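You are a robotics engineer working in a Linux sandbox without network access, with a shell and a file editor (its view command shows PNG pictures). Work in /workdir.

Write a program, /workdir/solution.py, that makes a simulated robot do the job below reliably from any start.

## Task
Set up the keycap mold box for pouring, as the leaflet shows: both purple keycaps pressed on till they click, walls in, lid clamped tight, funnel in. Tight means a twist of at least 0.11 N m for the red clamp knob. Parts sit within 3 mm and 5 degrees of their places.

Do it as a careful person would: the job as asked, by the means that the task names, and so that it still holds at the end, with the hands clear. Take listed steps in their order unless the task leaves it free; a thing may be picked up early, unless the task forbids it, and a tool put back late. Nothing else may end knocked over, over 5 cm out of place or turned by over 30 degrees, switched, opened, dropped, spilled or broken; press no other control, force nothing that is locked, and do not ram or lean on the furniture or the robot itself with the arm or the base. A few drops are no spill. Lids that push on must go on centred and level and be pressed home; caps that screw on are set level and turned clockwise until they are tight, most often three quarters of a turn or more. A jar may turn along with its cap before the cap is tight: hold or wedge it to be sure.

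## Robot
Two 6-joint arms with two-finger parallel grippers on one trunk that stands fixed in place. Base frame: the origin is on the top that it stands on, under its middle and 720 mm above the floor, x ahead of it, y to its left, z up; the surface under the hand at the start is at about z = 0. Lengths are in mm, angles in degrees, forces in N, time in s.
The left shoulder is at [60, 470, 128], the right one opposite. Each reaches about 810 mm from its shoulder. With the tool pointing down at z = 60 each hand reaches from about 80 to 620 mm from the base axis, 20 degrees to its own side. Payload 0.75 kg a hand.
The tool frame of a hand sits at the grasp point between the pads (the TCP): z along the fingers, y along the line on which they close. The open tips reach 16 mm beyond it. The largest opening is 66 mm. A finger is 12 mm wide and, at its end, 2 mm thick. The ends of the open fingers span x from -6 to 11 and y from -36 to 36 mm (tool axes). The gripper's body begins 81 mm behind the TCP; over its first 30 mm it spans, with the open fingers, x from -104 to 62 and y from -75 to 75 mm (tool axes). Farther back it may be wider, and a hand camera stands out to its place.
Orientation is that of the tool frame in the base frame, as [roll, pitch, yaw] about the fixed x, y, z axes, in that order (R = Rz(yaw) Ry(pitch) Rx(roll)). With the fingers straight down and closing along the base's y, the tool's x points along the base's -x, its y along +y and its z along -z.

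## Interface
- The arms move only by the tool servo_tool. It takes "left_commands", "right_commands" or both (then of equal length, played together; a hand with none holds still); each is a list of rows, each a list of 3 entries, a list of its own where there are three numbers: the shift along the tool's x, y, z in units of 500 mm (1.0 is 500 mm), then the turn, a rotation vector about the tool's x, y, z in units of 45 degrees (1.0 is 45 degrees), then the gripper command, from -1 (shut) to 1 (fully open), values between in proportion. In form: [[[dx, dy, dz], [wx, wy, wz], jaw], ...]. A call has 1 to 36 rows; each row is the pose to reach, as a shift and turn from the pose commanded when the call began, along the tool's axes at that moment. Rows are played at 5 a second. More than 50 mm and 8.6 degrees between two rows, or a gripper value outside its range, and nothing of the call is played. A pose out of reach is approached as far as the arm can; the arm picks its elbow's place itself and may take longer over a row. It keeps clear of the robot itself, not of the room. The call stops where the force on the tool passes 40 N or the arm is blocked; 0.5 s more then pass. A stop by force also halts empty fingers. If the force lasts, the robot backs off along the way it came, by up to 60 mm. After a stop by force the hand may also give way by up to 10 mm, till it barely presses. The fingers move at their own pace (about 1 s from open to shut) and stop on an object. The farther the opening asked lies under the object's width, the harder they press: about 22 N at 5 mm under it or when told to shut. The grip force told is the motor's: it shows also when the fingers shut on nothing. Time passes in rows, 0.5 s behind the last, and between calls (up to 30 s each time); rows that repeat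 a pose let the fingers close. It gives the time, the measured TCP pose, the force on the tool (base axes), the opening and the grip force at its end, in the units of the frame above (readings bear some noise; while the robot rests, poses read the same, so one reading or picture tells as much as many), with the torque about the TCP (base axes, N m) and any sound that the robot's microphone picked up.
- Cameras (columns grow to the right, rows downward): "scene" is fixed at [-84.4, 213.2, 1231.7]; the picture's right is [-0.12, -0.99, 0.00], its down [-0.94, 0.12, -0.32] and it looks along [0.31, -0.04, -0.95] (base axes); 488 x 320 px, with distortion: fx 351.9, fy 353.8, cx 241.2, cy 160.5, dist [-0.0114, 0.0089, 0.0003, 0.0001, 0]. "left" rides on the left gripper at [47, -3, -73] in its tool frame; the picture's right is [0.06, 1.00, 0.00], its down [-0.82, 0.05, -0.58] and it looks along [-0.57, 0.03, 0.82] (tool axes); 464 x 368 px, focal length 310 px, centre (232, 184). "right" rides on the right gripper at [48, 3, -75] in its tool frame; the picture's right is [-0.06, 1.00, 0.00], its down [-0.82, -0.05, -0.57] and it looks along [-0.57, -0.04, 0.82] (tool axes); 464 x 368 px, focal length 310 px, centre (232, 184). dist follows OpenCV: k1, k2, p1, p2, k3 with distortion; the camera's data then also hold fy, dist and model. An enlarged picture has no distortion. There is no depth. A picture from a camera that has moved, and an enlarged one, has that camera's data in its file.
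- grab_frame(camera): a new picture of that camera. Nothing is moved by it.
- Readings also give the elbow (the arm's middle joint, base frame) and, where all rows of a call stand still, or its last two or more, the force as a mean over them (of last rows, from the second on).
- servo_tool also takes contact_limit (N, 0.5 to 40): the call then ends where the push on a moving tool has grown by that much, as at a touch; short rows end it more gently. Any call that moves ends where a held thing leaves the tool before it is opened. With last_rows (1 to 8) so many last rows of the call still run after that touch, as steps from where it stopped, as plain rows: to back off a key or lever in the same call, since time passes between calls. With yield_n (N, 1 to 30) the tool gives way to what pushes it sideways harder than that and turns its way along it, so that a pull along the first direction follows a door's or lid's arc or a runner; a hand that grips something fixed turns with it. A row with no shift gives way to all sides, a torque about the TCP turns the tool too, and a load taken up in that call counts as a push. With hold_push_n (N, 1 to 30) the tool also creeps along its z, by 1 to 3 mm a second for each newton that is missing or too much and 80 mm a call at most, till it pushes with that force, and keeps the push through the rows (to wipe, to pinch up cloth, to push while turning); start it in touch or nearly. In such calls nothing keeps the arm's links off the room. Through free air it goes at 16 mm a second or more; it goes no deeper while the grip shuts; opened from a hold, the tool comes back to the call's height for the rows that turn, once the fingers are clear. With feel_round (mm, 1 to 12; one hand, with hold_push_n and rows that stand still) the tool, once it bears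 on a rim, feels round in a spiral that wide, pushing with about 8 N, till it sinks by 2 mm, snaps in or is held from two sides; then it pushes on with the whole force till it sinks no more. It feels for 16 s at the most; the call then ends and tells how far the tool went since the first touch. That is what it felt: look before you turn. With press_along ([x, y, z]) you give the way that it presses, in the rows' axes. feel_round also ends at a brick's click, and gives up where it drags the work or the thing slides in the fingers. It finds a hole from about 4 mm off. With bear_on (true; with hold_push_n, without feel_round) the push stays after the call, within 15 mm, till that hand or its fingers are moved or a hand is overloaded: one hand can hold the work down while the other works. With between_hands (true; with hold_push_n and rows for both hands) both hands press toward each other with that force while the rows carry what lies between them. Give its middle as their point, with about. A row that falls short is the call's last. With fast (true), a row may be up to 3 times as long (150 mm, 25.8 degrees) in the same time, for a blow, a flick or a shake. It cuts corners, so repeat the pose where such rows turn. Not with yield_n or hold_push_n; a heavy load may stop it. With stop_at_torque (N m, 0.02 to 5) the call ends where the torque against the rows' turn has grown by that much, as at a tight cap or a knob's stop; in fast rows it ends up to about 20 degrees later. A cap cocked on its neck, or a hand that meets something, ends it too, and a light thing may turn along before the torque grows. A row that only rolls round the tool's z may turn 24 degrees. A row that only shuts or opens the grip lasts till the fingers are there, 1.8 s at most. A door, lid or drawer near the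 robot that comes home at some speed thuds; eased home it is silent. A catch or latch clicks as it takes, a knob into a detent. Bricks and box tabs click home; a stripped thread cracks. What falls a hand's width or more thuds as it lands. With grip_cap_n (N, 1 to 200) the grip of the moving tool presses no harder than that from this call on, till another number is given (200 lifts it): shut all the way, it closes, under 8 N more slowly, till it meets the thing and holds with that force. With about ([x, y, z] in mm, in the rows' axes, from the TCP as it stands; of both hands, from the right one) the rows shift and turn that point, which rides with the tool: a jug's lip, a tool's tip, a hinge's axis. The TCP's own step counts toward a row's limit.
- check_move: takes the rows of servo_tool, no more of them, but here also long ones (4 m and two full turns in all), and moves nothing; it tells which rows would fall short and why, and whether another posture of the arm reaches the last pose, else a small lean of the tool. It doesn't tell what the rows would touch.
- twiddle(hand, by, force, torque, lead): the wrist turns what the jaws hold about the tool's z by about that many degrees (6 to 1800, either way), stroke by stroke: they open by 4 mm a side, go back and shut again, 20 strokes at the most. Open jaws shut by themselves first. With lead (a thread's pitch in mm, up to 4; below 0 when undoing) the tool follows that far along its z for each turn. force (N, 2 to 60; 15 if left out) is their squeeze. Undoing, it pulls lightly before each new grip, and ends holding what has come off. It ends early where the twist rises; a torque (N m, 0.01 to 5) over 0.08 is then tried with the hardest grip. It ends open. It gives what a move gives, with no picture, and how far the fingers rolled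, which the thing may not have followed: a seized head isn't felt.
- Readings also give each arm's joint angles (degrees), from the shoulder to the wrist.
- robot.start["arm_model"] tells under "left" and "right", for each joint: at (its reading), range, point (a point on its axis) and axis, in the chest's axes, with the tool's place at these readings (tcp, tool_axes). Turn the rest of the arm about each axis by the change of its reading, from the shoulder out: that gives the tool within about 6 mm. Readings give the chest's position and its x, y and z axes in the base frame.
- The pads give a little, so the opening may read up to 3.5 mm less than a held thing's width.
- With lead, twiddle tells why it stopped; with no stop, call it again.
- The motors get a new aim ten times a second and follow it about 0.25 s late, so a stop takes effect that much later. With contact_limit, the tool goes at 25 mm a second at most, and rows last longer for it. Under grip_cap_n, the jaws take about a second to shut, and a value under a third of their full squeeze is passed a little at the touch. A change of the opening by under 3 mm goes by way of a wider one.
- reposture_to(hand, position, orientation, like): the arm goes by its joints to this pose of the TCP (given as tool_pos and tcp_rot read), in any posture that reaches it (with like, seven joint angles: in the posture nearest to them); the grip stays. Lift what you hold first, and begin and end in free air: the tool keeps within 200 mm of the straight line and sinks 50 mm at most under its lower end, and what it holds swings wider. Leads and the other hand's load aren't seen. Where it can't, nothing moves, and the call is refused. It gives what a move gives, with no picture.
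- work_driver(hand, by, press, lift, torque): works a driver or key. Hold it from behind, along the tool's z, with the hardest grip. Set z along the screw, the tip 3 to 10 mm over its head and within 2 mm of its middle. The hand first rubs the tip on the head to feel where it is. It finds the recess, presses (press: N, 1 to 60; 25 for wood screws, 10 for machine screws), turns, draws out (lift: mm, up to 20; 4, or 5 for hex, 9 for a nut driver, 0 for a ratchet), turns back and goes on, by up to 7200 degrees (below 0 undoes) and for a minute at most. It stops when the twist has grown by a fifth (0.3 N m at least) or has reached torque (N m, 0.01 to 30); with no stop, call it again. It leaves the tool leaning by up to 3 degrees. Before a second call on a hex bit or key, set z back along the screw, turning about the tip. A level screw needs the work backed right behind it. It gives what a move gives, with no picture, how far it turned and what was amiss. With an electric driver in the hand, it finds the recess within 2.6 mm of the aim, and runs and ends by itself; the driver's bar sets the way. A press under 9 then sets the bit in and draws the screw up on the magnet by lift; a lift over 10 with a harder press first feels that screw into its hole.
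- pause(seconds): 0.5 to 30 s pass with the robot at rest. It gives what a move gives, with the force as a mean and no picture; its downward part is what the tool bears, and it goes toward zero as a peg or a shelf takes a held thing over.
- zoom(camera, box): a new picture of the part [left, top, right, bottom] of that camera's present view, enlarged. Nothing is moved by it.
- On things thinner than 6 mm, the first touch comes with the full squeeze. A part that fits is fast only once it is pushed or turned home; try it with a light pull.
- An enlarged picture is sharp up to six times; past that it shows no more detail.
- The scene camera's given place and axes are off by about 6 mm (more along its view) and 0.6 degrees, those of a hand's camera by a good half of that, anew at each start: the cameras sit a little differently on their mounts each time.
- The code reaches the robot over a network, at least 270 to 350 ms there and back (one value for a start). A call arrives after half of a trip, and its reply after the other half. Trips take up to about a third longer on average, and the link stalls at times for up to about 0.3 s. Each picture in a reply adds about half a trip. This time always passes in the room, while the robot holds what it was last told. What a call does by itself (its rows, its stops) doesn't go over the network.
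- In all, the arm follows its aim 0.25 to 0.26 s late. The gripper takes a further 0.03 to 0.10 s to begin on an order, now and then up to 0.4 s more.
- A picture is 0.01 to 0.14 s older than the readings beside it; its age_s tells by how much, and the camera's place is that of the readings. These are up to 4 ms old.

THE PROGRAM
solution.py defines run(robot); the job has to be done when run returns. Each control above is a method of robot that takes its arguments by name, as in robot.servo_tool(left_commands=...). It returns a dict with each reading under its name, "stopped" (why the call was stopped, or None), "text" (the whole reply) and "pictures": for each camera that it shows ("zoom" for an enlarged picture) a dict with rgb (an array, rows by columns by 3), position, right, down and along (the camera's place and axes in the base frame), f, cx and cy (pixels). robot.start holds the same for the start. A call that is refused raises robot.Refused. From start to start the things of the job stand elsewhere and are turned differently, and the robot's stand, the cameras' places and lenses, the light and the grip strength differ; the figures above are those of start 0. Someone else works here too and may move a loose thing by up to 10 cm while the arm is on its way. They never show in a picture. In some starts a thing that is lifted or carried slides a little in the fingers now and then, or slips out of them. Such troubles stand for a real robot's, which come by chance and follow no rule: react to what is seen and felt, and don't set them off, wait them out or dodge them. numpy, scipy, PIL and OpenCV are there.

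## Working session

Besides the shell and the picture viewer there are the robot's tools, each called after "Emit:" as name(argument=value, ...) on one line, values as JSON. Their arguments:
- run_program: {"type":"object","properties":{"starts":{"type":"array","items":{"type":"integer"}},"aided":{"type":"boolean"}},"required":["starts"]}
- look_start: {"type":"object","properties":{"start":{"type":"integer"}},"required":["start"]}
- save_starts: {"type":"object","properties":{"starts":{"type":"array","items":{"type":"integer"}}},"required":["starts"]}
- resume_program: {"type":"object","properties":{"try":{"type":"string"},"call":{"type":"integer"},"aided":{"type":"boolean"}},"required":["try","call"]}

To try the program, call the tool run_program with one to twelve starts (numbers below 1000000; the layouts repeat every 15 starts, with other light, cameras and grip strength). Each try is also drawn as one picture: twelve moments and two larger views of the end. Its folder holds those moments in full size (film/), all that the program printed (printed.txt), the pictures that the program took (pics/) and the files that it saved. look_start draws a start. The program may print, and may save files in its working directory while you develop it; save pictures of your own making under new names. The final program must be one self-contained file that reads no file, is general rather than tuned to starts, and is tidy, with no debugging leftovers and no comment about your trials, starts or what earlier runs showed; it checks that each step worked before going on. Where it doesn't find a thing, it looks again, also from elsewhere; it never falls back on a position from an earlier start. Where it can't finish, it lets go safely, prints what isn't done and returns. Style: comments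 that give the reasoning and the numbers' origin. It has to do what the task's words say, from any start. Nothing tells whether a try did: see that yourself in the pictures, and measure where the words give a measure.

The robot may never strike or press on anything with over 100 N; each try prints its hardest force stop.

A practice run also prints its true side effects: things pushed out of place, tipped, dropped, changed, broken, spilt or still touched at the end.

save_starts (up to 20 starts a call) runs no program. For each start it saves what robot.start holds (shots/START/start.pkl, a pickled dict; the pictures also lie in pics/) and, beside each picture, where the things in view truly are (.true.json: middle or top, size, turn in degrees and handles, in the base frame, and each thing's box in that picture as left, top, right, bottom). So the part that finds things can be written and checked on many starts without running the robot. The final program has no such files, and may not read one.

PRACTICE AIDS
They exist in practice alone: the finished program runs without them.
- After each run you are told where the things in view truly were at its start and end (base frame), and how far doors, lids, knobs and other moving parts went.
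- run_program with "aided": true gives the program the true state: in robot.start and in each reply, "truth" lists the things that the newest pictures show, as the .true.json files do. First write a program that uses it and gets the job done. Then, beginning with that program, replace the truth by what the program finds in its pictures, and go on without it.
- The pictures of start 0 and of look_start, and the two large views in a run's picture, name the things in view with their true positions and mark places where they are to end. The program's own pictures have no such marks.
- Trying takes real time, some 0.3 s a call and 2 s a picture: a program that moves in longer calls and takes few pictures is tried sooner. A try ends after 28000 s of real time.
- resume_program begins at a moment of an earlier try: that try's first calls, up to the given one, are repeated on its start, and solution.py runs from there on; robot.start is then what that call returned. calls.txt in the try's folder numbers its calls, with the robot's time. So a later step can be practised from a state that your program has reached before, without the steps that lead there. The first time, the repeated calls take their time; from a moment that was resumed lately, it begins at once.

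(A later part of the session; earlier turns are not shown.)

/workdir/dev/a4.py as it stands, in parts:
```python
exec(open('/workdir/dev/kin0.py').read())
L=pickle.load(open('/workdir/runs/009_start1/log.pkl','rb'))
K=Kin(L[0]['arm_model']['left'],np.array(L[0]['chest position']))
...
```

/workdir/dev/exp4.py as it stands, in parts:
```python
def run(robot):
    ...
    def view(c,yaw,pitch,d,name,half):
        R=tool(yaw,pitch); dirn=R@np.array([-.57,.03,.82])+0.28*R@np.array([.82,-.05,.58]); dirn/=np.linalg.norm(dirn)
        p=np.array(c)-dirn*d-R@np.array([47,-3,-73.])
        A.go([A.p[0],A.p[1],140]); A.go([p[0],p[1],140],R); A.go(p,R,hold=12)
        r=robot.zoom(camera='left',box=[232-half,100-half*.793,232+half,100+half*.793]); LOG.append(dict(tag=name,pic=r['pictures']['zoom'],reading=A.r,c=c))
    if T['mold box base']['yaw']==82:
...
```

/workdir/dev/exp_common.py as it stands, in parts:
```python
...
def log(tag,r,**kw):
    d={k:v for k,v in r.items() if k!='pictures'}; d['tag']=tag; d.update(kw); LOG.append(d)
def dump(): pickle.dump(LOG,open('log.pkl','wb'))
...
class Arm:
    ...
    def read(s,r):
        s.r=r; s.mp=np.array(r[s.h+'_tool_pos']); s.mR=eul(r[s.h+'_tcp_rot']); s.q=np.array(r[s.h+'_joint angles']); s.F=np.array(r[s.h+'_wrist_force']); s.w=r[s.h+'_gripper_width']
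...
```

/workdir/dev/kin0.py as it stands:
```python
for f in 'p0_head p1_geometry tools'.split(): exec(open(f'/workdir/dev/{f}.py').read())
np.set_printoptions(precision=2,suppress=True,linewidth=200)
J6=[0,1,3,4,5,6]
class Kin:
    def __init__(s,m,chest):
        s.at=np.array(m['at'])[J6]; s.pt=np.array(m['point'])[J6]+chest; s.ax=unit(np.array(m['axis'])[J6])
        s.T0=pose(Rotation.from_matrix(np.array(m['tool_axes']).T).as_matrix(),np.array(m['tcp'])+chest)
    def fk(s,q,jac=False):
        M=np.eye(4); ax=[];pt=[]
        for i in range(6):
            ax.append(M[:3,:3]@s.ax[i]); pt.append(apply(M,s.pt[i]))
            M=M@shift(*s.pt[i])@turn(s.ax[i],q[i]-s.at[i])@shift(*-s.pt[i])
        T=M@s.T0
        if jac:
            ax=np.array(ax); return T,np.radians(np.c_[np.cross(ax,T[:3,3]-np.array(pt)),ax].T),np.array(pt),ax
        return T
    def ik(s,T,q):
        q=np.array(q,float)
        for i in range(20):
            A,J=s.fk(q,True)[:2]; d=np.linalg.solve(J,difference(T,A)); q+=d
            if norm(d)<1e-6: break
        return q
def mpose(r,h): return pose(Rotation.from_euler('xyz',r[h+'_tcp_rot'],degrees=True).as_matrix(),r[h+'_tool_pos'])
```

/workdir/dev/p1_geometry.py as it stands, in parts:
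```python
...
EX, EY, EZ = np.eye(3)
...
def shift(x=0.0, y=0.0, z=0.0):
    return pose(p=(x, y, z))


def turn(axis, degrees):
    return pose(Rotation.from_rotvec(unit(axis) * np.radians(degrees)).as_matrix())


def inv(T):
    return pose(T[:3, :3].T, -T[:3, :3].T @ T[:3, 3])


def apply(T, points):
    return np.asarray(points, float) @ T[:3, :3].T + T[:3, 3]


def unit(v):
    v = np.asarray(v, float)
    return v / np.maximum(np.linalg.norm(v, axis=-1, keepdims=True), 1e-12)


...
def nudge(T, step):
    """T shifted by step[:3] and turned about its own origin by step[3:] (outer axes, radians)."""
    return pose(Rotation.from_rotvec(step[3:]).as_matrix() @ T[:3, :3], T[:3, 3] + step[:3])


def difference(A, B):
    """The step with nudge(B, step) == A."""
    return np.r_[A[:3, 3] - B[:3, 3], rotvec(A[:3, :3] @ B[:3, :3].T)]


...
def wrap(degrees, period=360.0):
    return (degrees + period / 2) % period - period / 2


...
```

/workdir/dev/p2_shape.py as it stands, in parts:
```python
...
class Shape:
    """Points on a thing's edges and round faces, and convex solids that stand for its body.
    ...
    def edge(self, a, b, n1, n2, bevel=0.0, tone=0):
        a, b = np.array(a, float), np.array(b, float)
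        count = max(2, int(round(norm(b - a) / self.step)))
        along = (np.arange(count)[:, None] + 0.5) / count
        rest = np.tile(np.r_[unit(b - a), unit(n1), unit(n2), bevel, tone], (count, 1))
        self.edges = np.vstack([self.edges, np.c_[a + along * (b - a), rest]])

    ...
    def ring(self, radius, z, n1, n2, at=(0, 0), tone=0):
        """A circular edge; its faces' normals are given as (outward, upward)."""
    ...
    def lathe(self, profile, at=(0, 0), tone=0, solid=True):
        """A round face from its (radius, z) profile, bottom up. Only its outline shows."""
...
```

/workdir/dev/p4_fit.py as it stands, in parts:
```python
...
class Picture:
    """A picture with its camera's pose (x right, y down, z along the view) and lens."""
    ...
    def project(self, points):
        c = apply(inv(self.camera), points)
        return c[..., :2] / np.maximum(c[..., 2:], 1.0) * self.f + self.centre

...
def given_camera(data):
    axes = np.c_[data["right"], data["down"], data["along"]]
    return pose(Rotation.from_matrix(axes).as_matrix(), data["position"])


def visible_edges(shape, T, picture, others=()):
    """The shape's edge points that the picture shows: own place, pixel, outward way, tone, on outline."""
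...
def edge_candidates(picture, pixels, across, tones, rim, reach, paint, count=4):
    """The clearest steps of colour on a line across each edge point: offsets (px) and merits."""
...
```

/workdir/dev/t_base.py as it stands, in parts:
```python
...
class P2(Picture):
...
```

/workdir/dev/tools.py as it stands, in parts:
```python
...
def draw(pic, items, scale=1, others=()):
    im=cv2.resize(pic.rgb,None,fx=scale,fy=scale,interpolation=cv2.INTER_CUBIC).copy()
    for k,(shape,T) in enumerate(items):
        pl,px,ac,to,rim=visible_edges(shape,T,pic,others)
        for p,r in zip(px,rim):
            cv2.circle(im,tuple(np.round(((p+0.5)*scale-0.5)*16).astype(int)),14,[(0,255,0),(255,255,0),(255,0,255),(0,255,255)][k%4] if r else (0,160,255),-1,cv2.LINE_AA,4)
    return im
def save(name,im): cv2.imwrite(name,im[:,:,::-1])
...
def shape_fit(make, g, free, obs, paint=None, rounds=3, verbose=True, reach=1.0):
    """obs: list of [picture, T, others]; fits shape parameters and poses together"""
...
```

View /workdir/pics/a4.png

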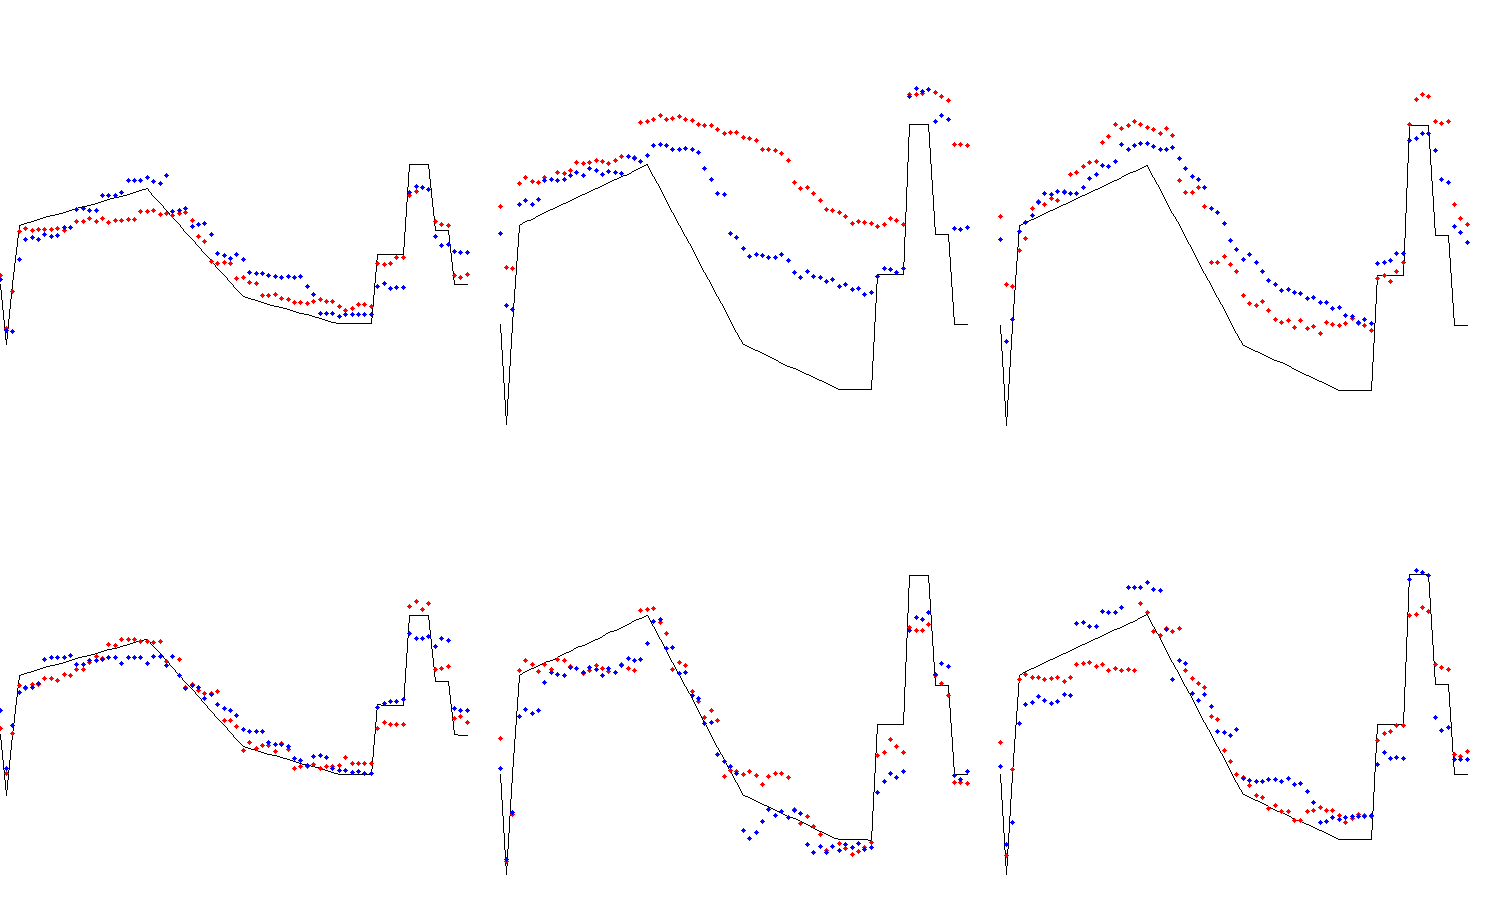

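View /workdir/pics/a4b.png

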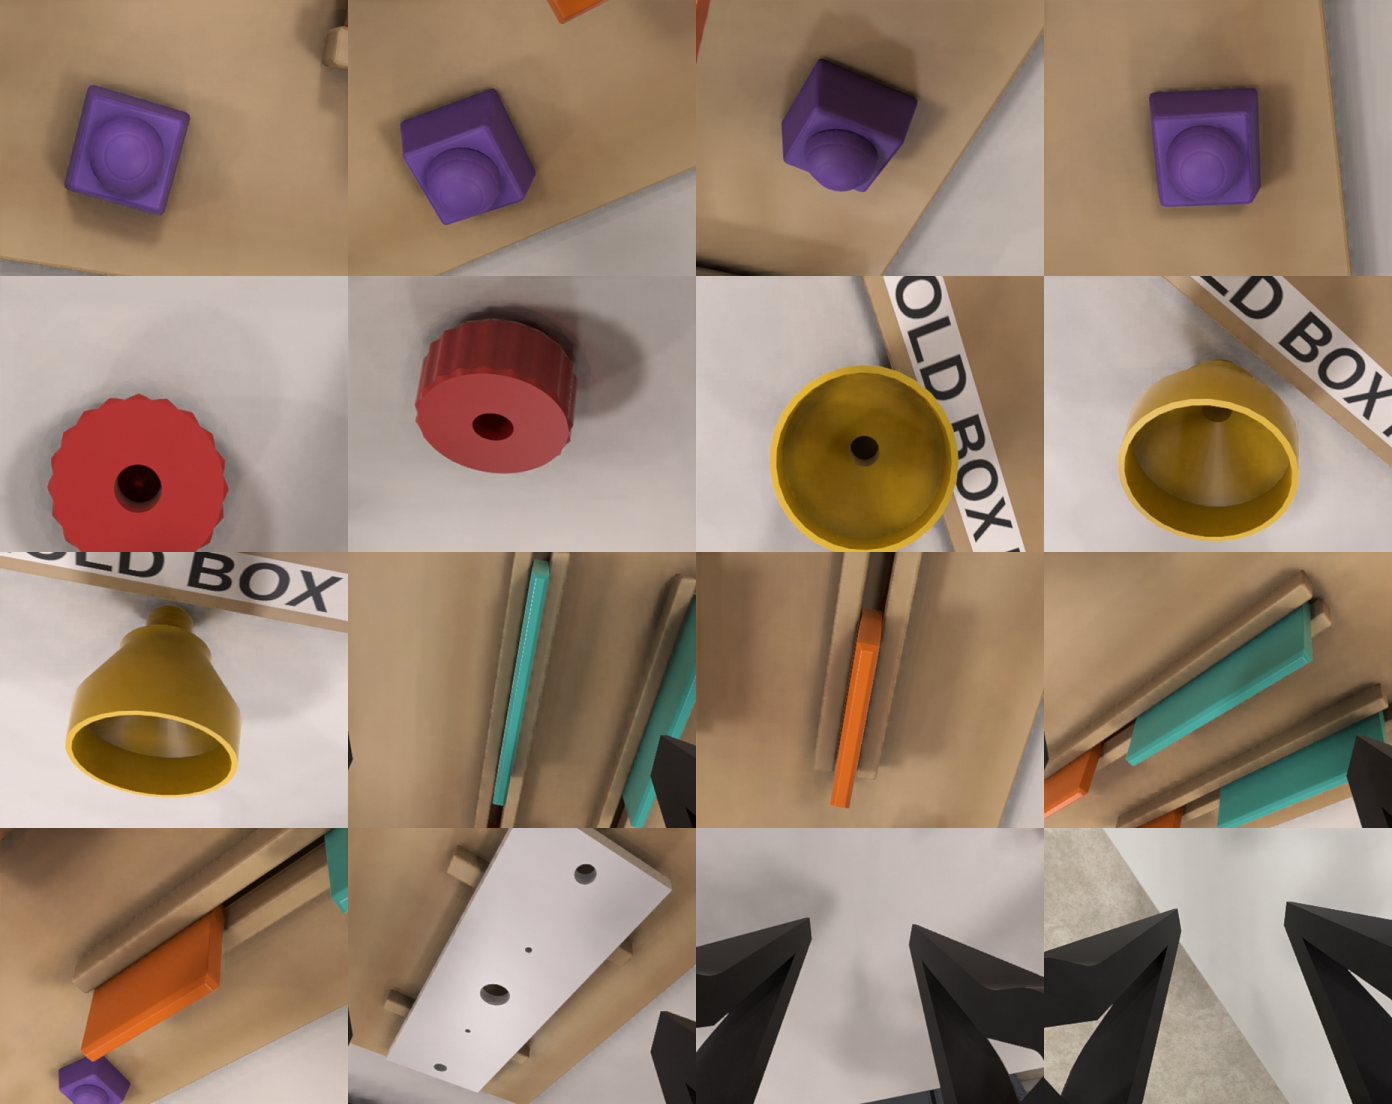

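```bash
cd /workdir; python3 - <<'E'
import pickle,numpy as np,cv2
L=pickle.load(open(f'/workdir/runs/009_start4/log.pkl','rb'))
F=[r for r in L if r['tag']=='finger']
print([r['reading']['left_gripper_width'] for r in F])
ims=[cv2.resize((255*(F[i]['pic']['rgb']/255.)**0.55).astype(np.uint8),None,fx=1.5,fy=1.5,interpolation=cv2.INTER_CUBIC) for i in range(4)]
cv2.imwrite('pics/fing.png',np.vstack([np.hstack(ims[:2]),np.hstack(ims[2:])])[:,:,::-1])
E
```

```text
[66.1, 43.0, 23.1, 3.8, 3.8, 3.8, 3.8, 3.8]
```

View /workdir/pics/fing.png

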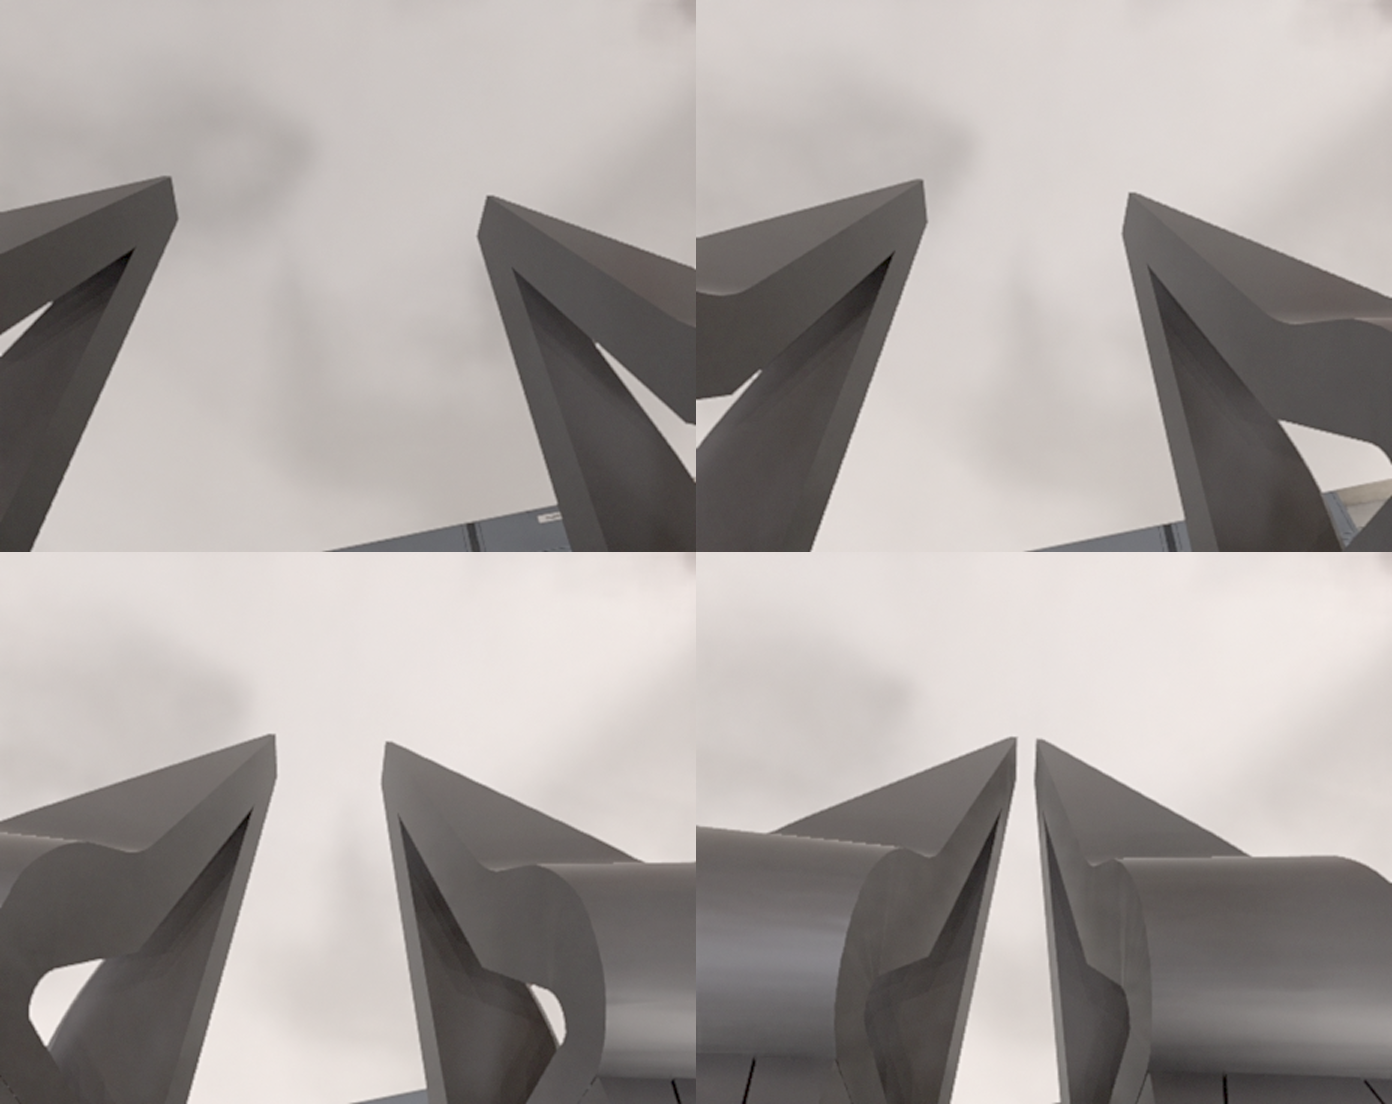

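```bash
cd /workdir; cat > dev/t_fing.py <<'E'
for f in 'p2_shape p4_fit'.split(): exec(open('/workdir/dev/kin0.py').read()); exec(open(f'/workdir/dev/{f}.py').read())
L=pickle.load(open(f'/workdir/runs/009_start4/log.pkl','rb'))
F=[r for r in L if r['tag']=='finger'][:4]
W=[66.1,43,23.1,3.8]
M=inv(mpose(F[0]['reading'],'left'))@given_camera(F[0]['pic']); print(M)
pts={'A':[(170,177),(489,195),(226,180),(434,193),(274,183),(386,190),(320,185),(341,187)],
'B':[(178,217),(477,236),(231,220),(426,233),(277,223),(382,230),(320,226),(338,228)],
'C':[(135,248),(512,267),(198,251),(452,265),(252,256),(398,262),None,None],
'D':[None,None,(32,295),(590,323),(142,299),(492,320),(238,305),(394,314)],
'E':[(30,552),(571,552),(115,552),(494,552),(188,552),(429,552),(268,552),(362,552)],
'F':[(0,212),(696,268),(0,238),(696,299),(0,280),(645,309),(78,280),(555,303)],
'G':[None,None,None,None,(0,280),(645,309),(0,275),(555,303)],
'H':[None,None,None,(690,332),(70,291),(540,314),(200,296),(415,307)]}
def res(v):
    C=nudge(M,v[:6]*[1,1,1,.0175,.0175,.0175]); o=[v[:6]/[2,2,4,.3,.3,.3],[(v[7]-16)*3],[v[22]+30]]
    pr=lambda X:(lambda c:c[:2]/c[2]*310.3*1.5+[348,276])(apply(inv(C),X))
    for k,n in enumerate('ABCD'):
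        for i,p in enumerate(pts[n]):
            if p: o.append(pr([v[6+2*k],(2*(i%2)-1)*(W[i//2]/2+v[23]),v[7+2*k]])-p)
    def ld(a,b,p): a,b=pr(a),pr(b); t=unit(b-a); return [t[0]*(p[1]-a[1])-t[1]*(p[0]-a[0])]
    for i in range(8):
        s=2*(i%2)-1; w=W[i//2]/2+v[23]
        o.append(ld([v[8],s*w,v[9]],[v[14],s*w,-40],pts['E'][i]))
        o.append(ld([v[6],s*(w+1.5),v[7]],[v[15],s*(w+v[16]),v[22]],pts['F'][i]))
    o.append([v[15]-(v[6]+(v[12]-v[6])*(v[22]-v[7])/(v[13]-v[7]))])
    return np.concatenate(o)
s=least_squares(res,np.r_[np.zeros(6),8,16,-2,16,0,0,15,-30,-10,15,20,np.zeros(5),-30,0]); print(s.x, s.fun.std())
E
python3 dev/t_fing.py
```

```text
Traceback (most recent call last):
  File "/workdir/dev/t_fing.py", line 5, in <module>
    M=inv(mpose(F[0]['reading'],'left'))@given_camera(F[0]['pic']); print(M)
                                         ^^^^^^^^^^^^
NameError: name 'given_camera' is not defined
```

```bash
cd /workdir; sed -i "1s|.*|exec(open('/workdir/dev/kin0.py').read())\nfor f in 'p2_shape p4_fit'.split(): exec(open(f'/workdir/dev/{f}.py').read())|" dev/t_fing.py; python3 dev/t_fing.py
```

```text
[[  0.06  -0.82  -0.58  48.05]
 [  1.     0.05   0.03  -2.46]
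 [  0.    -0.58   0.82 -75.09]
 [  0.     0.     0.     1.  ]]
[    0.       3.38   -13.41    -0.23    -0.06    -0.09     0.68    16.09   -11.24    17.34    -2.87   -10.5     21.21   -55.9    -17.31    12.82    14.1  -2773.2   1539.24    -0.      -0.       0.
   -29.98     4.06] 4.878563240219296
```

```bash
cd /workdir; python3 - <<'E'
src=open('dev/t_fing.py').read()
src=src[:src.index('def res(v)')]+'''
def res(v):
    C=nudge(M,v[:6]*[1,1,1,.0175,.0175,.0175]); o=[v[:6]/[2,2,4,.3,.3,.3],[(v[8]-16)*3],[(v[6]-8)]]
    pr=lambda X:(lambda c:c[:2]/c[2]*310.3*1.5+[348,276])(apply(inv(C),X))
    P=v[6:].reshape(-1,3)
    for k,n in enumerate('ABCDEFH'):
        for i,p in enumerate(pts[n]):
            s=np.array([1,2*(i%2)-1,1]); w=[0,W[i//2]/2,0]
            if p is None: continue
            if n in 'ABCDH': o.append(pr((P[k]+w)*s)-p)
            else:
                a=pr((P[1 if n=='E' else 0]+w)*s); b=pr((P[k]+w)*s); t=unit(b-a); o.append([t[0]*(p[1]-a[1])-t[1]*(p[0]-a[0])])
    o.append([P[4,2]+40,P[5,2]+30])
    return np.concatenate(o)
s=least_squares(res,np.r_[np.zeros(6),8,0,16,-2,0,16,0,0,0,15,0,-30,-10,0,-40,15,20,-30,25,0,-45]); print(s.x[:6]);print(s.x[6:].reshape(-1,3), s.fun.std()); print(s.fun.round(1))
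'''
open('dev/t_fing.py','w').write(src)
E
python3 dev/t_fing.py
```

```text
[[  0.06  -0.82  -0.58  48.05]
 [  1.     0.05   0.03  -2.46]
 [  0.    -0.58   0.82 -75.09]
 [  0.     0.     0.     1.  ]]
[0.42 3.98 1.14 0.19 0.02 0.1 ]
[[  7.9    0.19  15.99]
 [ -2.05   0.08  16.53]
 [  1.31   1.99  -1.49]
 [ 19.5    5.66 -38.67]
 [-20.28   4.77 -40.  ]
 [ 17.41  21.36 -30.  ]
 [ 27.83   5.44 -48.29]] 2.3967290851377383
[ 0.2  2.   0.3  0.6  0.1  0.3 -0.  -0.1 -0.1 -0.   0.3 -0.1  0.3  0.1  0.8 -1.2  0.6 -0.2  1.5 -0.8  1.2  0.4  0.3 -0.4  0.5  1.6  0.9 -1.4  0.5  1.4  0.5 -1.2 -0.1  0.9  0.  -0.5  0.7  0.2  0.6
 -0.8  0.5  0.5  1.3  0.9  1.1  0.7  0.3 -0.3  1.4 -1.5  1.4  0.   1.4  0.8  0.1 -0.4 -3.6  1.9 -0.9 -2.2  0.9  0.7 -0.2 -0.9 -0.1  1.7  1.3  0.3  1.6 -3.3 -8.1 -3.9  2.7 -1.1  2.7 -0.2 -8.5 -1.6
  0.7 -2.1 -5.7 -9.5 -4.1  1.6  8.5  2.   6.   3.4 -0.5  2.5 -0.  -0. ]
```

```bash
cd /workdir; cat > dev/t_fing2.py <<'E'
exec(open('/workdir/dev/kin0.py').read())
for f in 'p2_shape p4_fit'.split(): exec(open(f'/workdir/dev/{f}.py').read())
from scipy.spatial import cKDTree
def make(w,ax,ay,az,bx,by,bz,ex,ey,gx,gy,fx,fy):
    s=Shape(0.7)
    for k in (1,-1):
        P=lambda x,y,z:np.array([x,k*(w/2+y),z])
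        n=(0,-k,0)
        s.edge(P(ax,ay,az),P(bx,by,bz),EZ,n,tone=-1)
        s.edge(P(bx,by,bz),P(ex,ey,-30),(-1,0,.3),n,tone=-1)
        s.edge(P(gx,gy,16),P(fx,fy,-15),(1,0,.2),(-.2,k,.4),tone=-1)
    return s
g=dict(ax=7.9,ay=.15,az=16,bx=-2.05,by=.1,bz=16.5,ex=-17,ey=3.9,gx=7.9,gy=1.3,fx=14.3,fy=14.5)
groups=[]
for run in ('007_start0','007_start12','007_start15','009_start4','009_start1'):
    L=pickle.load(open(f'/workdir/runs/{run}/log.pkl','rb'))
    for h in('left','right'):
        F=[r for r in L if r['tag'] in('finger',) and r['hand']==h]
        M=inv(mpose(F[0]['reading'],h))@given_camera(F[0]['pic'])
        groups.append([run+h,[(Picture(r['pic'],M),r['reading'][h+'_gripper_width']) for r in F],None,M])
for st in range(15):
    s=pickle.load(open(f'/workdir/shots/{st}/start.pkl','rb'))
    for h in('left','right'):
        M=inv(mpose(s,h))@given_camera(s['pictures'][h]); groups.append([f'{st}{h}',[(Picture(s['pictures'][h],M),66.0)],None,M])
for G in groups:
    pic=G[1][0][0]; sh=make(66,**g)
    f=max((fit(sh,shift(*(G[3][:3,2]*d+[0,y,0])),[pic],6,spread=(6,6,10,1,1,1)) for d in(-10,0,10) for y in (-3,3)),key=lambda f:f.score); G[2]=f.pose; G.append(f.score)
print([round(float(G[4]),2) for G in groups])
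groups=[G for G in groups if G[4]>0.5]
free=[k for k in g if k!='az']; n=len(groups)
for it in range(5):
    rows=[];rhs=[]
    for k,G in enumerate(groups):
        T=G[2]
        for pic,w in G[1]:
            w=66 if w>65 else w
            sh=make(w,**g); pl,px,ac,to,rim=visible_edges(sh,T,pic)
            off,me=edge_candidates(pic,px,ac,to,rim,4,None); b=me*np.exp(-.5*(off/(2 if it<2 else 1))**2); j=b.argmax(1); wt=b[np.arange(len(j)),j]; d=off[np.arange(len(j)),j]; d[wt<1e-3]=0
            J=np.zeros((len(pl),6*n+len(free)))
            for a in range(6):
                s=np.zeros(6); s[a]=1e-3 if a<3 else 1e-5
                J[:,6*k+a]=np.sum((pic.project(apply(nudge(T,s),pl))-px)*ac,1)/s[a]
            for a,name in enumerate(free):
                g2=dict(g); g2[name]+=0.01; p2=make(w,**g2).edges[:,:3]; dist,idx=cKDTree(p2).query(pl)
                J[:,6*n+a]=np.where(dist<0.05,np.sum((pic.project(apply(T,p2[idx]))-px)*ac,1)/0.01,0)
            rows.append(J*np.sqrt(wt)[:,None]); rhs.append(d*np.sqrt(wt))
    J=np.vstack(rows); r=np.concatenate(rhs); Pw=np.r_[np.tile(1/np.r_[3,3,6,np.radians([.5,.5,.5])]**2,n),[1]*len(free)]
    x0=np.r_[np.concatenate([difference(G[2],np.eye(4)) for G in groups]),np.zeros(len(free))]
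    x=np.linalg.solve(J.T@J+np.diag(Pw),J.T@r-Pw*x0)
    for k,G in enumerate(groups): G[2]=nudge(G[2],x[6*k:6*k+6])
    for a,name in enumerate(free): g[name]+=x[6*n+a]
    print('rms',np.std(r-J@x).round(2),{k:round(float(v),2) for k,v in g.items()})
D=np.array([difference(inv(G[2])@G[3],G[3])*[1,1,1,57.3,57.3,57.3] for G in groups])
for G,d in list(zip(groups,D))[:10]: print(G[0],d)
print(D.mean(0),D.std(0),np.abs(D).max(0))
E
python3 dev/t_fing2.py
```

```text
[0.99, 1.0, 0.98, 1.0, 0.99, 1.0, 1.0, 1.0, 1.0, 1.0, 0.99, 1.0, 1.0, 0.99, 0.99, 0.97, 0.98, 1.0, 0.98, 0.96, 1.0, 0.98, 1.0, 1.0, 0.98, 0.99, 1.0, 1.0, 1.0, 0.97, 0.98, 1.0, 1.0, 1.0, 1.0, 1.0, 1.0, 0.99, 1.0, 1.0]
rms 0.22 {'ax': 7.91, 'ay': -0.04, 'az': 16.0, 'bx': -1.6, 'by': -0.05, 'bz': 16.09, 'ex': -18.4, 'ey': 4.59, 'gx': 8.21, 'gy': 1.73, 'fx': 14.41, 'fy': 15.37}
rms 0.2 {'ax': 7.92, 'ay': -0.03, 'az': 16.0, 'bx': -1.65, 'by': -0.06, 'bz': 16.02, 'ex': -18.6, 'ey': 4.67, 'gx': 8.17, 'gy': 1.74, 'fx': 14.35, 'fy': 15.41}
rms 0.18 {'ax': 7.93, 'ay': -0.03, 'az': 16.0, 'bx': -1.69, 'by': -0.06, 'bz': 16.02, 'ex': -18.64, 'ey': 4.67, 'gx': 8.13, 'gy': 1.76, 'fx': 14.32, 'fy': 15.41}
rms 0.17 {'ax': 7.93, 'ay': -0.03, 'az': 16.0, 'bx': -1.71, 'by': -0.06, 'bz': 16.02, 'ex': -18.66, 'ey': 4.68, 'gx': 8.11, 'gy': 1.76, 'fx': 14.3, 'fy': 15.41}
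rms 0.17 {'ax': 7.93, 'ay': -0.03, 'az': 16.0, 'bx': -1.72, 'by': -0.06, 'bz': 16.01, 'ex': -18.67, 'ey': 4.68, 'gx': 8.1, 'gy': 1.76, 'fx': 14.29, 'fy': 15.41}
007_start0left [ 4.44  1.84 -8.06 -0.22 -0.51 -0.21]
007_start0right [ 2.15  3.36 -5.36  0.32 -0.28 -0.01]
007_start12left [ 3.85  0.32 -4.64 -0.34  0.04 -0.26]
007_start12right [ 1.86  2.07 -6.26 -0.11 -0.12  0.34]
007_start15left [-2.97 -1.49  9.91 -0.17 -0.09 -0.15]
007_start15right [-2.6  -3.24 -1.13 -0.07  0.22  0.23]
009_start4left [-0.01  3.46  0.47 -0.04  0.58 -0.19]
009_start4right [-6.56 -5.8   0.26  0.33  0.05  0.27]
009_start1left [-0.35  2.22 -0.4  -0.18  0.09 -0.31]
009_start1right [-1.34 -1.61  0.73 -0.01 -0.33  0.33]
[-0.    0.07 -0.89  0.01  0.   -0.02] [3.14 2.49 3.93 0.25 0.25 0.28] [8.97 5.88 9.91 0.61 0.58 0.52]
```

```bash
cd /workdir; cat >> dev/t_fing2.py <<'E'
pickle.dump({G[0]:inv(G[2])@G[3] for G in groups},open('/workdir/dev/mounts.pkl','wb'))
E
python3 dev/t_fing2.py >/dev/null; cat > dev/a3c.py <<'E'
exec(open('/workdir/dev/kin0.py').read())
out=pickle.load(open('/workdir/dev/a3.pkl','rb')); MT=pickle.load(open('/workdir/dev/mounts.pkl','rb'))
D=[]; S=np.array([1,1,1,.01745,.01745,.01745])
for si,(st,(am,chest,T0,res)) in enumerate(out.items()):
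  for hi,h in enumerate(('left','right')):
    K=Kin(am[h],np.array(chest)); V=[r for r in res if r['hand']==h and r['score']>0.6]
    M=[inv(r['tool'])@r['cam'] for r in V]; M0=nudge(M[0],np.mean([difference(m,M[0]) for m in M],0))
    for r in V:
        if r['tag']!='view': continue
        r['qm']=K.ik(r['cam']@inv(M0),r['q']); T,J,pt,ax=K.fk(r['qm'],True)
        r['g']=np.array([np.cross(T[:3,3]-110*T[:3,2]-pt[i],[0,0,-1])@ax[i]/300 for i in range(6)])
        r.update(K=K,si=si,a=2*si+hi,M=MT[f'007_start{st}{h}'],T0=T0,st=st); D.append(r)
def resid(v,mode):
    o=[]; dq=v[:36].reshape(6,6); B0=v[36:54].reshape(3,6); tool=v[54:60]; sag=v[60:64]; sc=v[64]
    for r in D:
        q=r['qm']+dq[r['a']]+r['g']*np.r_[0,sag,0]*(mode&1)
        rel=inv(r['cam'])@r['base']; rel[:3,3]*=1+sc/100*(mode>>1&1)
        B=r['K'].fk(q)@nudge(np.eye(4),tool*S)@r['M']@rel
        o.append(difference(B,nudge(r['T0'],B0[r['si']]*S))/S/[.3,.3,.45,.25,.25,.1])
    pri=B0/[.4,.4,.3,.05,.05,.3]; pri[1,3:5]*=0.03; pri[1,2]*=.2
    return np.r_[np.ravel(o),dq.ravel()/2,pri.ravel(),tool/[3,1,5,.3,.5,.3],sag/2,sc/2]
for mode in (0,1,3):
    s=least_squares(resid,np.zeros(65),args=(mode,),loss='soft_l1',f_scale=2,max_nfev=8); e=s.fun[:6*len(D)].reshape(-1,6)*[.3,.3,.45,.25,.25,.1]
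    print(mode,'sd',e.std(0),'tool',s.x[54:60],'sag',s.x[60:64],'scale',s.x[64]); print(s.x[:36].reshape(6,6)); print(s.x[36:54].reshape(3,6))
E
python3 dev/a3c.py
```

```text
0 sd [1.22 1.19 1.09 0.64 1.04 0.93] tool [ 0.4   0.14 -0.66  0.03  0.49  0.62] sag [0. 0. 0. 0.] scale 0.0
[[-0.15 -0.23  0.19  0.17  0.34  0.  ]
 [-0.69 -0.19  0.43 -0.72  0.72  0.49]
 [ 0.29 -0.78  0.26  0.16  0.71 -0.83]
 [ 0.35 -0.53  0.13  0.19  0.52 -1.19]
 [-0.16 -0.15  0.22  0.29  0.27  0.  ]
 [-0.7  -0.2   0.43 -0.71  0.73  0.51]]
[[ 0.02  0.04 -0.12  0.05  0.15  0.46]
 [-0.06 -0.04 -0.22 -0.05 -0.79 -0.27]
 [ 0.01  0.02 -0.11  0.14  0.15  0.46]]
1 sd [1.3  1.1  1.39 0.71 1.15 1.05] tool [ 0.26  0.13 -0.32  0.02  0.55  0.63] sag [-0.34  0.55  0.15  0.03] scale 0.0
[[-0.13 -0.01 -0.01  0.14  0.05  0.02]
 [-0.76  0.1   0.27 -0.64  0.39  0.47]
 [ 0.29 -0.5   0.06  0.16  0.38 -0.71]
 [ 0.35 -0.27 -0.02  0.2   0.2  -0.97]
 [-0.15  0.09  0.02  0.28 -0.02  0.01]
 [-0.78  0.09  0.28 -0.65  0.38  0.46]]
[[-0.02  0.04 -0.04  0.04  0.1   0.43]
 [-0.06 -0.03 -0.13 -0.06 -0.64 -0.18]
 [-0.04  0.03 -0.02  0.12  0.11  0.41]]
3 sd [1.16 1.04 1.17 0.69 1.12 1.06] tool [ 0.16  0.13 -0.25  0.03  0.41  0.64] sag [-0.19  0.48  0.12  0.01] scale -0.7966707103203601
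[[-0.13  0.04 -0.    0.15  0.02  0.01]
 [-0.74  0.1   0.25 -0.64  0.36  0.47]
 [ 0.28 -0.46  0.05  0.17  0.35 -0.71]
 [ 0.35 -0.27 -0.03  0.21  0.18 -0.97]
 [-0.17  0.12  0.01  0.28 -0.03  0.01]
 [-0.75  0.09  0.26 -0.63  0.36  0.46]]
[[-0.03  0.04 -0.03  0.05  0.11  0.43]
 [-0.07 -0.03 -0.12 -0.05 -0.64 -0.17]
 [-0.04  0.03 -0.01  0.12  0.12  0.42]]
```

```bash
cd /workdir; python3 - <<'E'
src=open('dev/a3c.py').read()
src=src[:src.index('for mode in')]+'''
for mode in (0,1,3):
    x=np.zeros(65)
    for it in range(2):
        r0=resid(x,mode); J=np.array([(resid(x+1e-3*e,mode)-r0)/1e-3 for e in np.eye(65)]).T
        dx=np.linalg.lstsq(J,-r0,rcond=None)[0]
        for k in range(5):
            w=1/(1+((r0+J@dx)/2.5)**2)**.5; w[6*len(D):]=1; dx=np.linalg.lstsq(J*w[:,None],-r0*w,rcond=None)[0]
        x+=dx
    e=resid(x,mode)[:6*len(D)].reshape(-1,6)*[.3,.3,.45,.25,.25,.1]
    print(mode,'sd',e.std(0),'tool',x[54:60],'sag',x[60:64],'scale',x[64]); print(x[:36].reshape(6,6)); print(x[36:54].reshape(3,6))
'''
open('dev/a3c.py','w').write(src)
E
python3 dev/a3c.py
```

```text
0 sd [0.45 0.47 0.68 0.37 0.33 0.11] tool [ 1.37  0.08 -3.64 -0.03  0.18  0.08] sag [0. 0. 0. 0.] scale 0.0
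[[-0.39  0.22  0.11  0.48  0.13 -0.9 ]
 [-0.23  0.58 -0.36 -1.44  1.34  1.76]
 [-0.78 -0.44  0.73  1.41  0.02 -2.58]
 [-0.62 -0.13  0.45  1.28  0.15 -4.54]
 [-0.4   0.31  0.06  0.63  0.2  -0.99]
 [-0.19  0.52 -0.31 -1.37  1.29  1.84]]
[[ 0.39 -0.79 -0.09 -0.11  0.15  0.39]
 [ 0.56 -0.25 -2.15 -0.2  -1.39  0.04]
 [-0.18 -0.59  0.03 -0.01  0.15  0.31]]
1 sd [0.47 0.45 0.64 0.37 0.33 0.1 ] tool [ 1.39  0.1  -4.15 -0.02  0.17  0.08] sag [ 0.24  0.24 -0.59 -0.01] scale 0.0
[[-0.4  -0.08 -0.11  0.48  0.13 -0.92]
 [-0.23  0.25 -0.62 -1.44  1.33  1.76]
 [-0.79 -0.8   0.47  1.41  0.06 -2.58]
 [-0.63 -0.52  0.17  1.29  0.17 -4.55]
 [-0.39  0.01 -0.17  0.61  0.2  -0.96]
 [-0.19  0.19 -0.58 -1.39  1.29  1.83]]
[[ 0.38 -0.72  0.07 -0.1   0.16  0.38]
 [ 0.61 -0.19 -1.5  -0.19 -1.38  0.04]
 [-0.14 -0.51  0.17 -0.01  0.14  0.32]]
3 sd [0.41 0.42 0.54 0.37 0.33 0.1 ] tool [-0.05  0.1  -0.57 -0.02  0.16  0.08] sag [ 0.14  0.44 -0.68 -0.39] scale -1.8435931605163685
[[-0.37  0.09 -0.25  0.47  0.05 -0.94]
 [-0.2   0.46 -0.85 -1.45  1.31  1.85]
 [-0.74 -0.59  0.22  1.35  0.06 -2.54]
 [-0.59 -0.38 -0.01  1.22  0.15 -4.48]
 [-0.41  0.18 -0.33  0.62  0.1  -0.93]
 [-0.19  0.36 -0.74 -1.39  1.23  1.76]]
[[ 0.22 -0.64  0.12 -0.1   0.15  0.33]
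 [ 0.49 -0.22 -1.03 -0.17 -1.44  0.02]
 [ 0.01 -0.68  0.08 -0.01  0.14  0.38]]
```

```bash
cd /workdir; cat > dev/t_parts.py <<'E'
__name__='x'
exec(open('/workdir/dev/t_base.py').read()); exec(open('/workdir/dev/kin0.py').read())
def paint_score(c,paint):
    c=np.asarray(c,np.float32); r,g,b=c[...,0],c[...,1],c[...,2]; mx=c.max(-1); mn=c.min(-1); d=np.maximum(mx-mn,1e-3)
    hue=np.degrees(np.arctan2(np.sqrt(3)*(g-b),2*r-g-b)); h,tol,s0=paint
    return np.clip(2-np.abs(wrap(hue-h))/tol,0,1)*np.clip((d/(mx+10)-s0)/0.15+0.5,0,1)
def lid(hx,r1,r0,vx,rv,hy,th):
    s=Shape(1.0); s.box(79,hy,6-th,6)
    for x,r in((hx,r1),(-hx,r1),(0,r0),(vx,rv),(-vx,rv)): s.ring(r,6,(0,1),(-1,0),at=(x,0))
    return s
def cap(a,tp,h,bev,dr,dh):
    s=Shape(0.4); s.box(a,a,0,h,taper=tp,bevel=bev)
    t=np.radians([0,22.5,45,67.5,89]); s.lathe(np.c_[dr*np.cos(t),h+dh*np.sin(t)]); s.ring(dr,h,(1,0),(0,-1)); return s
def knob(r,rh,rt,h):
    s=Shape(0.5); s.lathe([(r,0),(r,h)]); s.ring(r,0,(1,0),(0,-1)); s.ring(rt,h,(1,0),(0,1)); s.ring(rh,h,(0,1),(-1,0)); return s
def funnel(R,Ri,z3,r2,z2,z1,r0):
    s=Shape(0.8); s.lathe([(r0,0),(r0,z1)]); s.lathe([(r2,z1),(r2,z2),(R,z3),(R,42)]); s.ring(R,42,(1,0),(0,1)); s.ring(Ri,42,(0,1),(-1,0)); s.ring(R,z3,(1,0),(z3-z2,r2-R)); s.ring(r2,z1,(1,0),(0,-1)); s.ring(r0,0,(1,0),(0,-1)); return s
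def wall(l,t,bev):
    s=Shape(0.8); s.box(l,t,0,34,bevel=bev); s.edges=s.edges[s.edges[:,2]>12]; return s
L=pickle.load(open('/workdir/runs/009_start4/log.pkl','rb'))
pics=lambda n:[Picture(r['pic']) for r in L if r['tag']==n]
ims=[]
def job(n,make,g,T0,paint,P,free=None,reach=8):
    obs=[]
    for pic in P:
        f=max((fit(make(**g),shift(dx,dy,0)@T0,[pic],reach,paint=paint,spread=(20,20,4,1,1,5)) for dx in(-14,-7,0,7,14) for dy in(-14,-7,0,7,14)),key=lambda f:f.score*min(1,f.count/150)); obs.append([pic,f.pose])
    print(n); g=shape_fit(make,g,free or list(g),obs,paint=paint,rounds=5,verbose=False); print({k:round(float(v),2) for k,v in g.items()},[round(fit(make(**g),o[1],[o[0]],1,paint=paint).score,2) for o in obs])
    for o in obs: ims.append(cv2.resize(draw(o[0],[(make(**g),o[1])]),(464,368),interpolation=cv2.INTER_AREA))
job('lid',lid,dict(hx=69,r1=4,r0=6.3,vx=29,rv=1.5,hy=28,th=6),shift(312,-58,15)@turn(EZ,90),None,[P2(pickle.load(open(f'/workdir/runs/005_start1/{n}.pkl','rb'))) for n in('l0','b3')])
job('cap',cap,dict(a=9,tp=1,h=10,bev=.6,dr=6.3,dh=5),shift(363,225,7)@turn(EZ,83),(275,25,.25),pics('cap'),['tp','h','bev','dr','dh'],4)
job('knob',knob,dict(r=12.6,rh=3.2,rt=12.3,h=14),shift(460,179,0),(0,12,.45),pics('knob'),['r','rh','rt'],5)
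job('funnel',funnel,dict(R=21,Ri=19.8,z3=31,r2=12,z2=13,z1=10,r0=5.5),shift(151,148,0),(45,12,.6),pics('funnel'),['Ri','z3','r2','z2','z1','r0'],5)
job('long',wall,dict(l=40.5,t=2.5,bev=.6),shift(280,370,7)@turn(EZ,90),(168,25,.25),pics('long')[:1],['t','bev'],4)
while len(ims)%3: ims.append(ims[0]*0)
save('/workdir/pics/parts.png',np.vstack([np.hstack(ims[i:i+3]) for i in range(0,len(ims),3)]))
E
python3 dev/t_parts.py
```

```text
lid
{'hx': 68.06, 'r1': 3.61, 'r0': 6.67, 'vx': 30.08, 'rv': 1.38, 'hy': 28.08, 'th': 6.7} [np.float64(1.0), np.float64(0.81)]
cap
{'a': 9.0, 'tp': 0.93, 'h': 9.76, 'bev': 1.39, 'dr': 6.07, 'dh': 6.91} [np.float64(0.95), np.float64(0.73), np.float64(0.74), np.float64(0.72)]
knob
{'r': 15.46, 'rh': 4.15, 'rt': 15.38, 'h': 14.0} [np.float64(0.43), np.float64(0.67)]
funnel
{'R': 21.0, 'Ri': 19.51, 'z3': 31.14, 'r2': 12.48, 'z2': 13.2, 'z1': 11.12, 'r0': 5.15} [np.float64(0.84), np.float64(0.06), np.float64(0.4)]
long
{'l': 40.5, 't': 3.45, 'bev': 1.09} [np.float64(0.99)]
```

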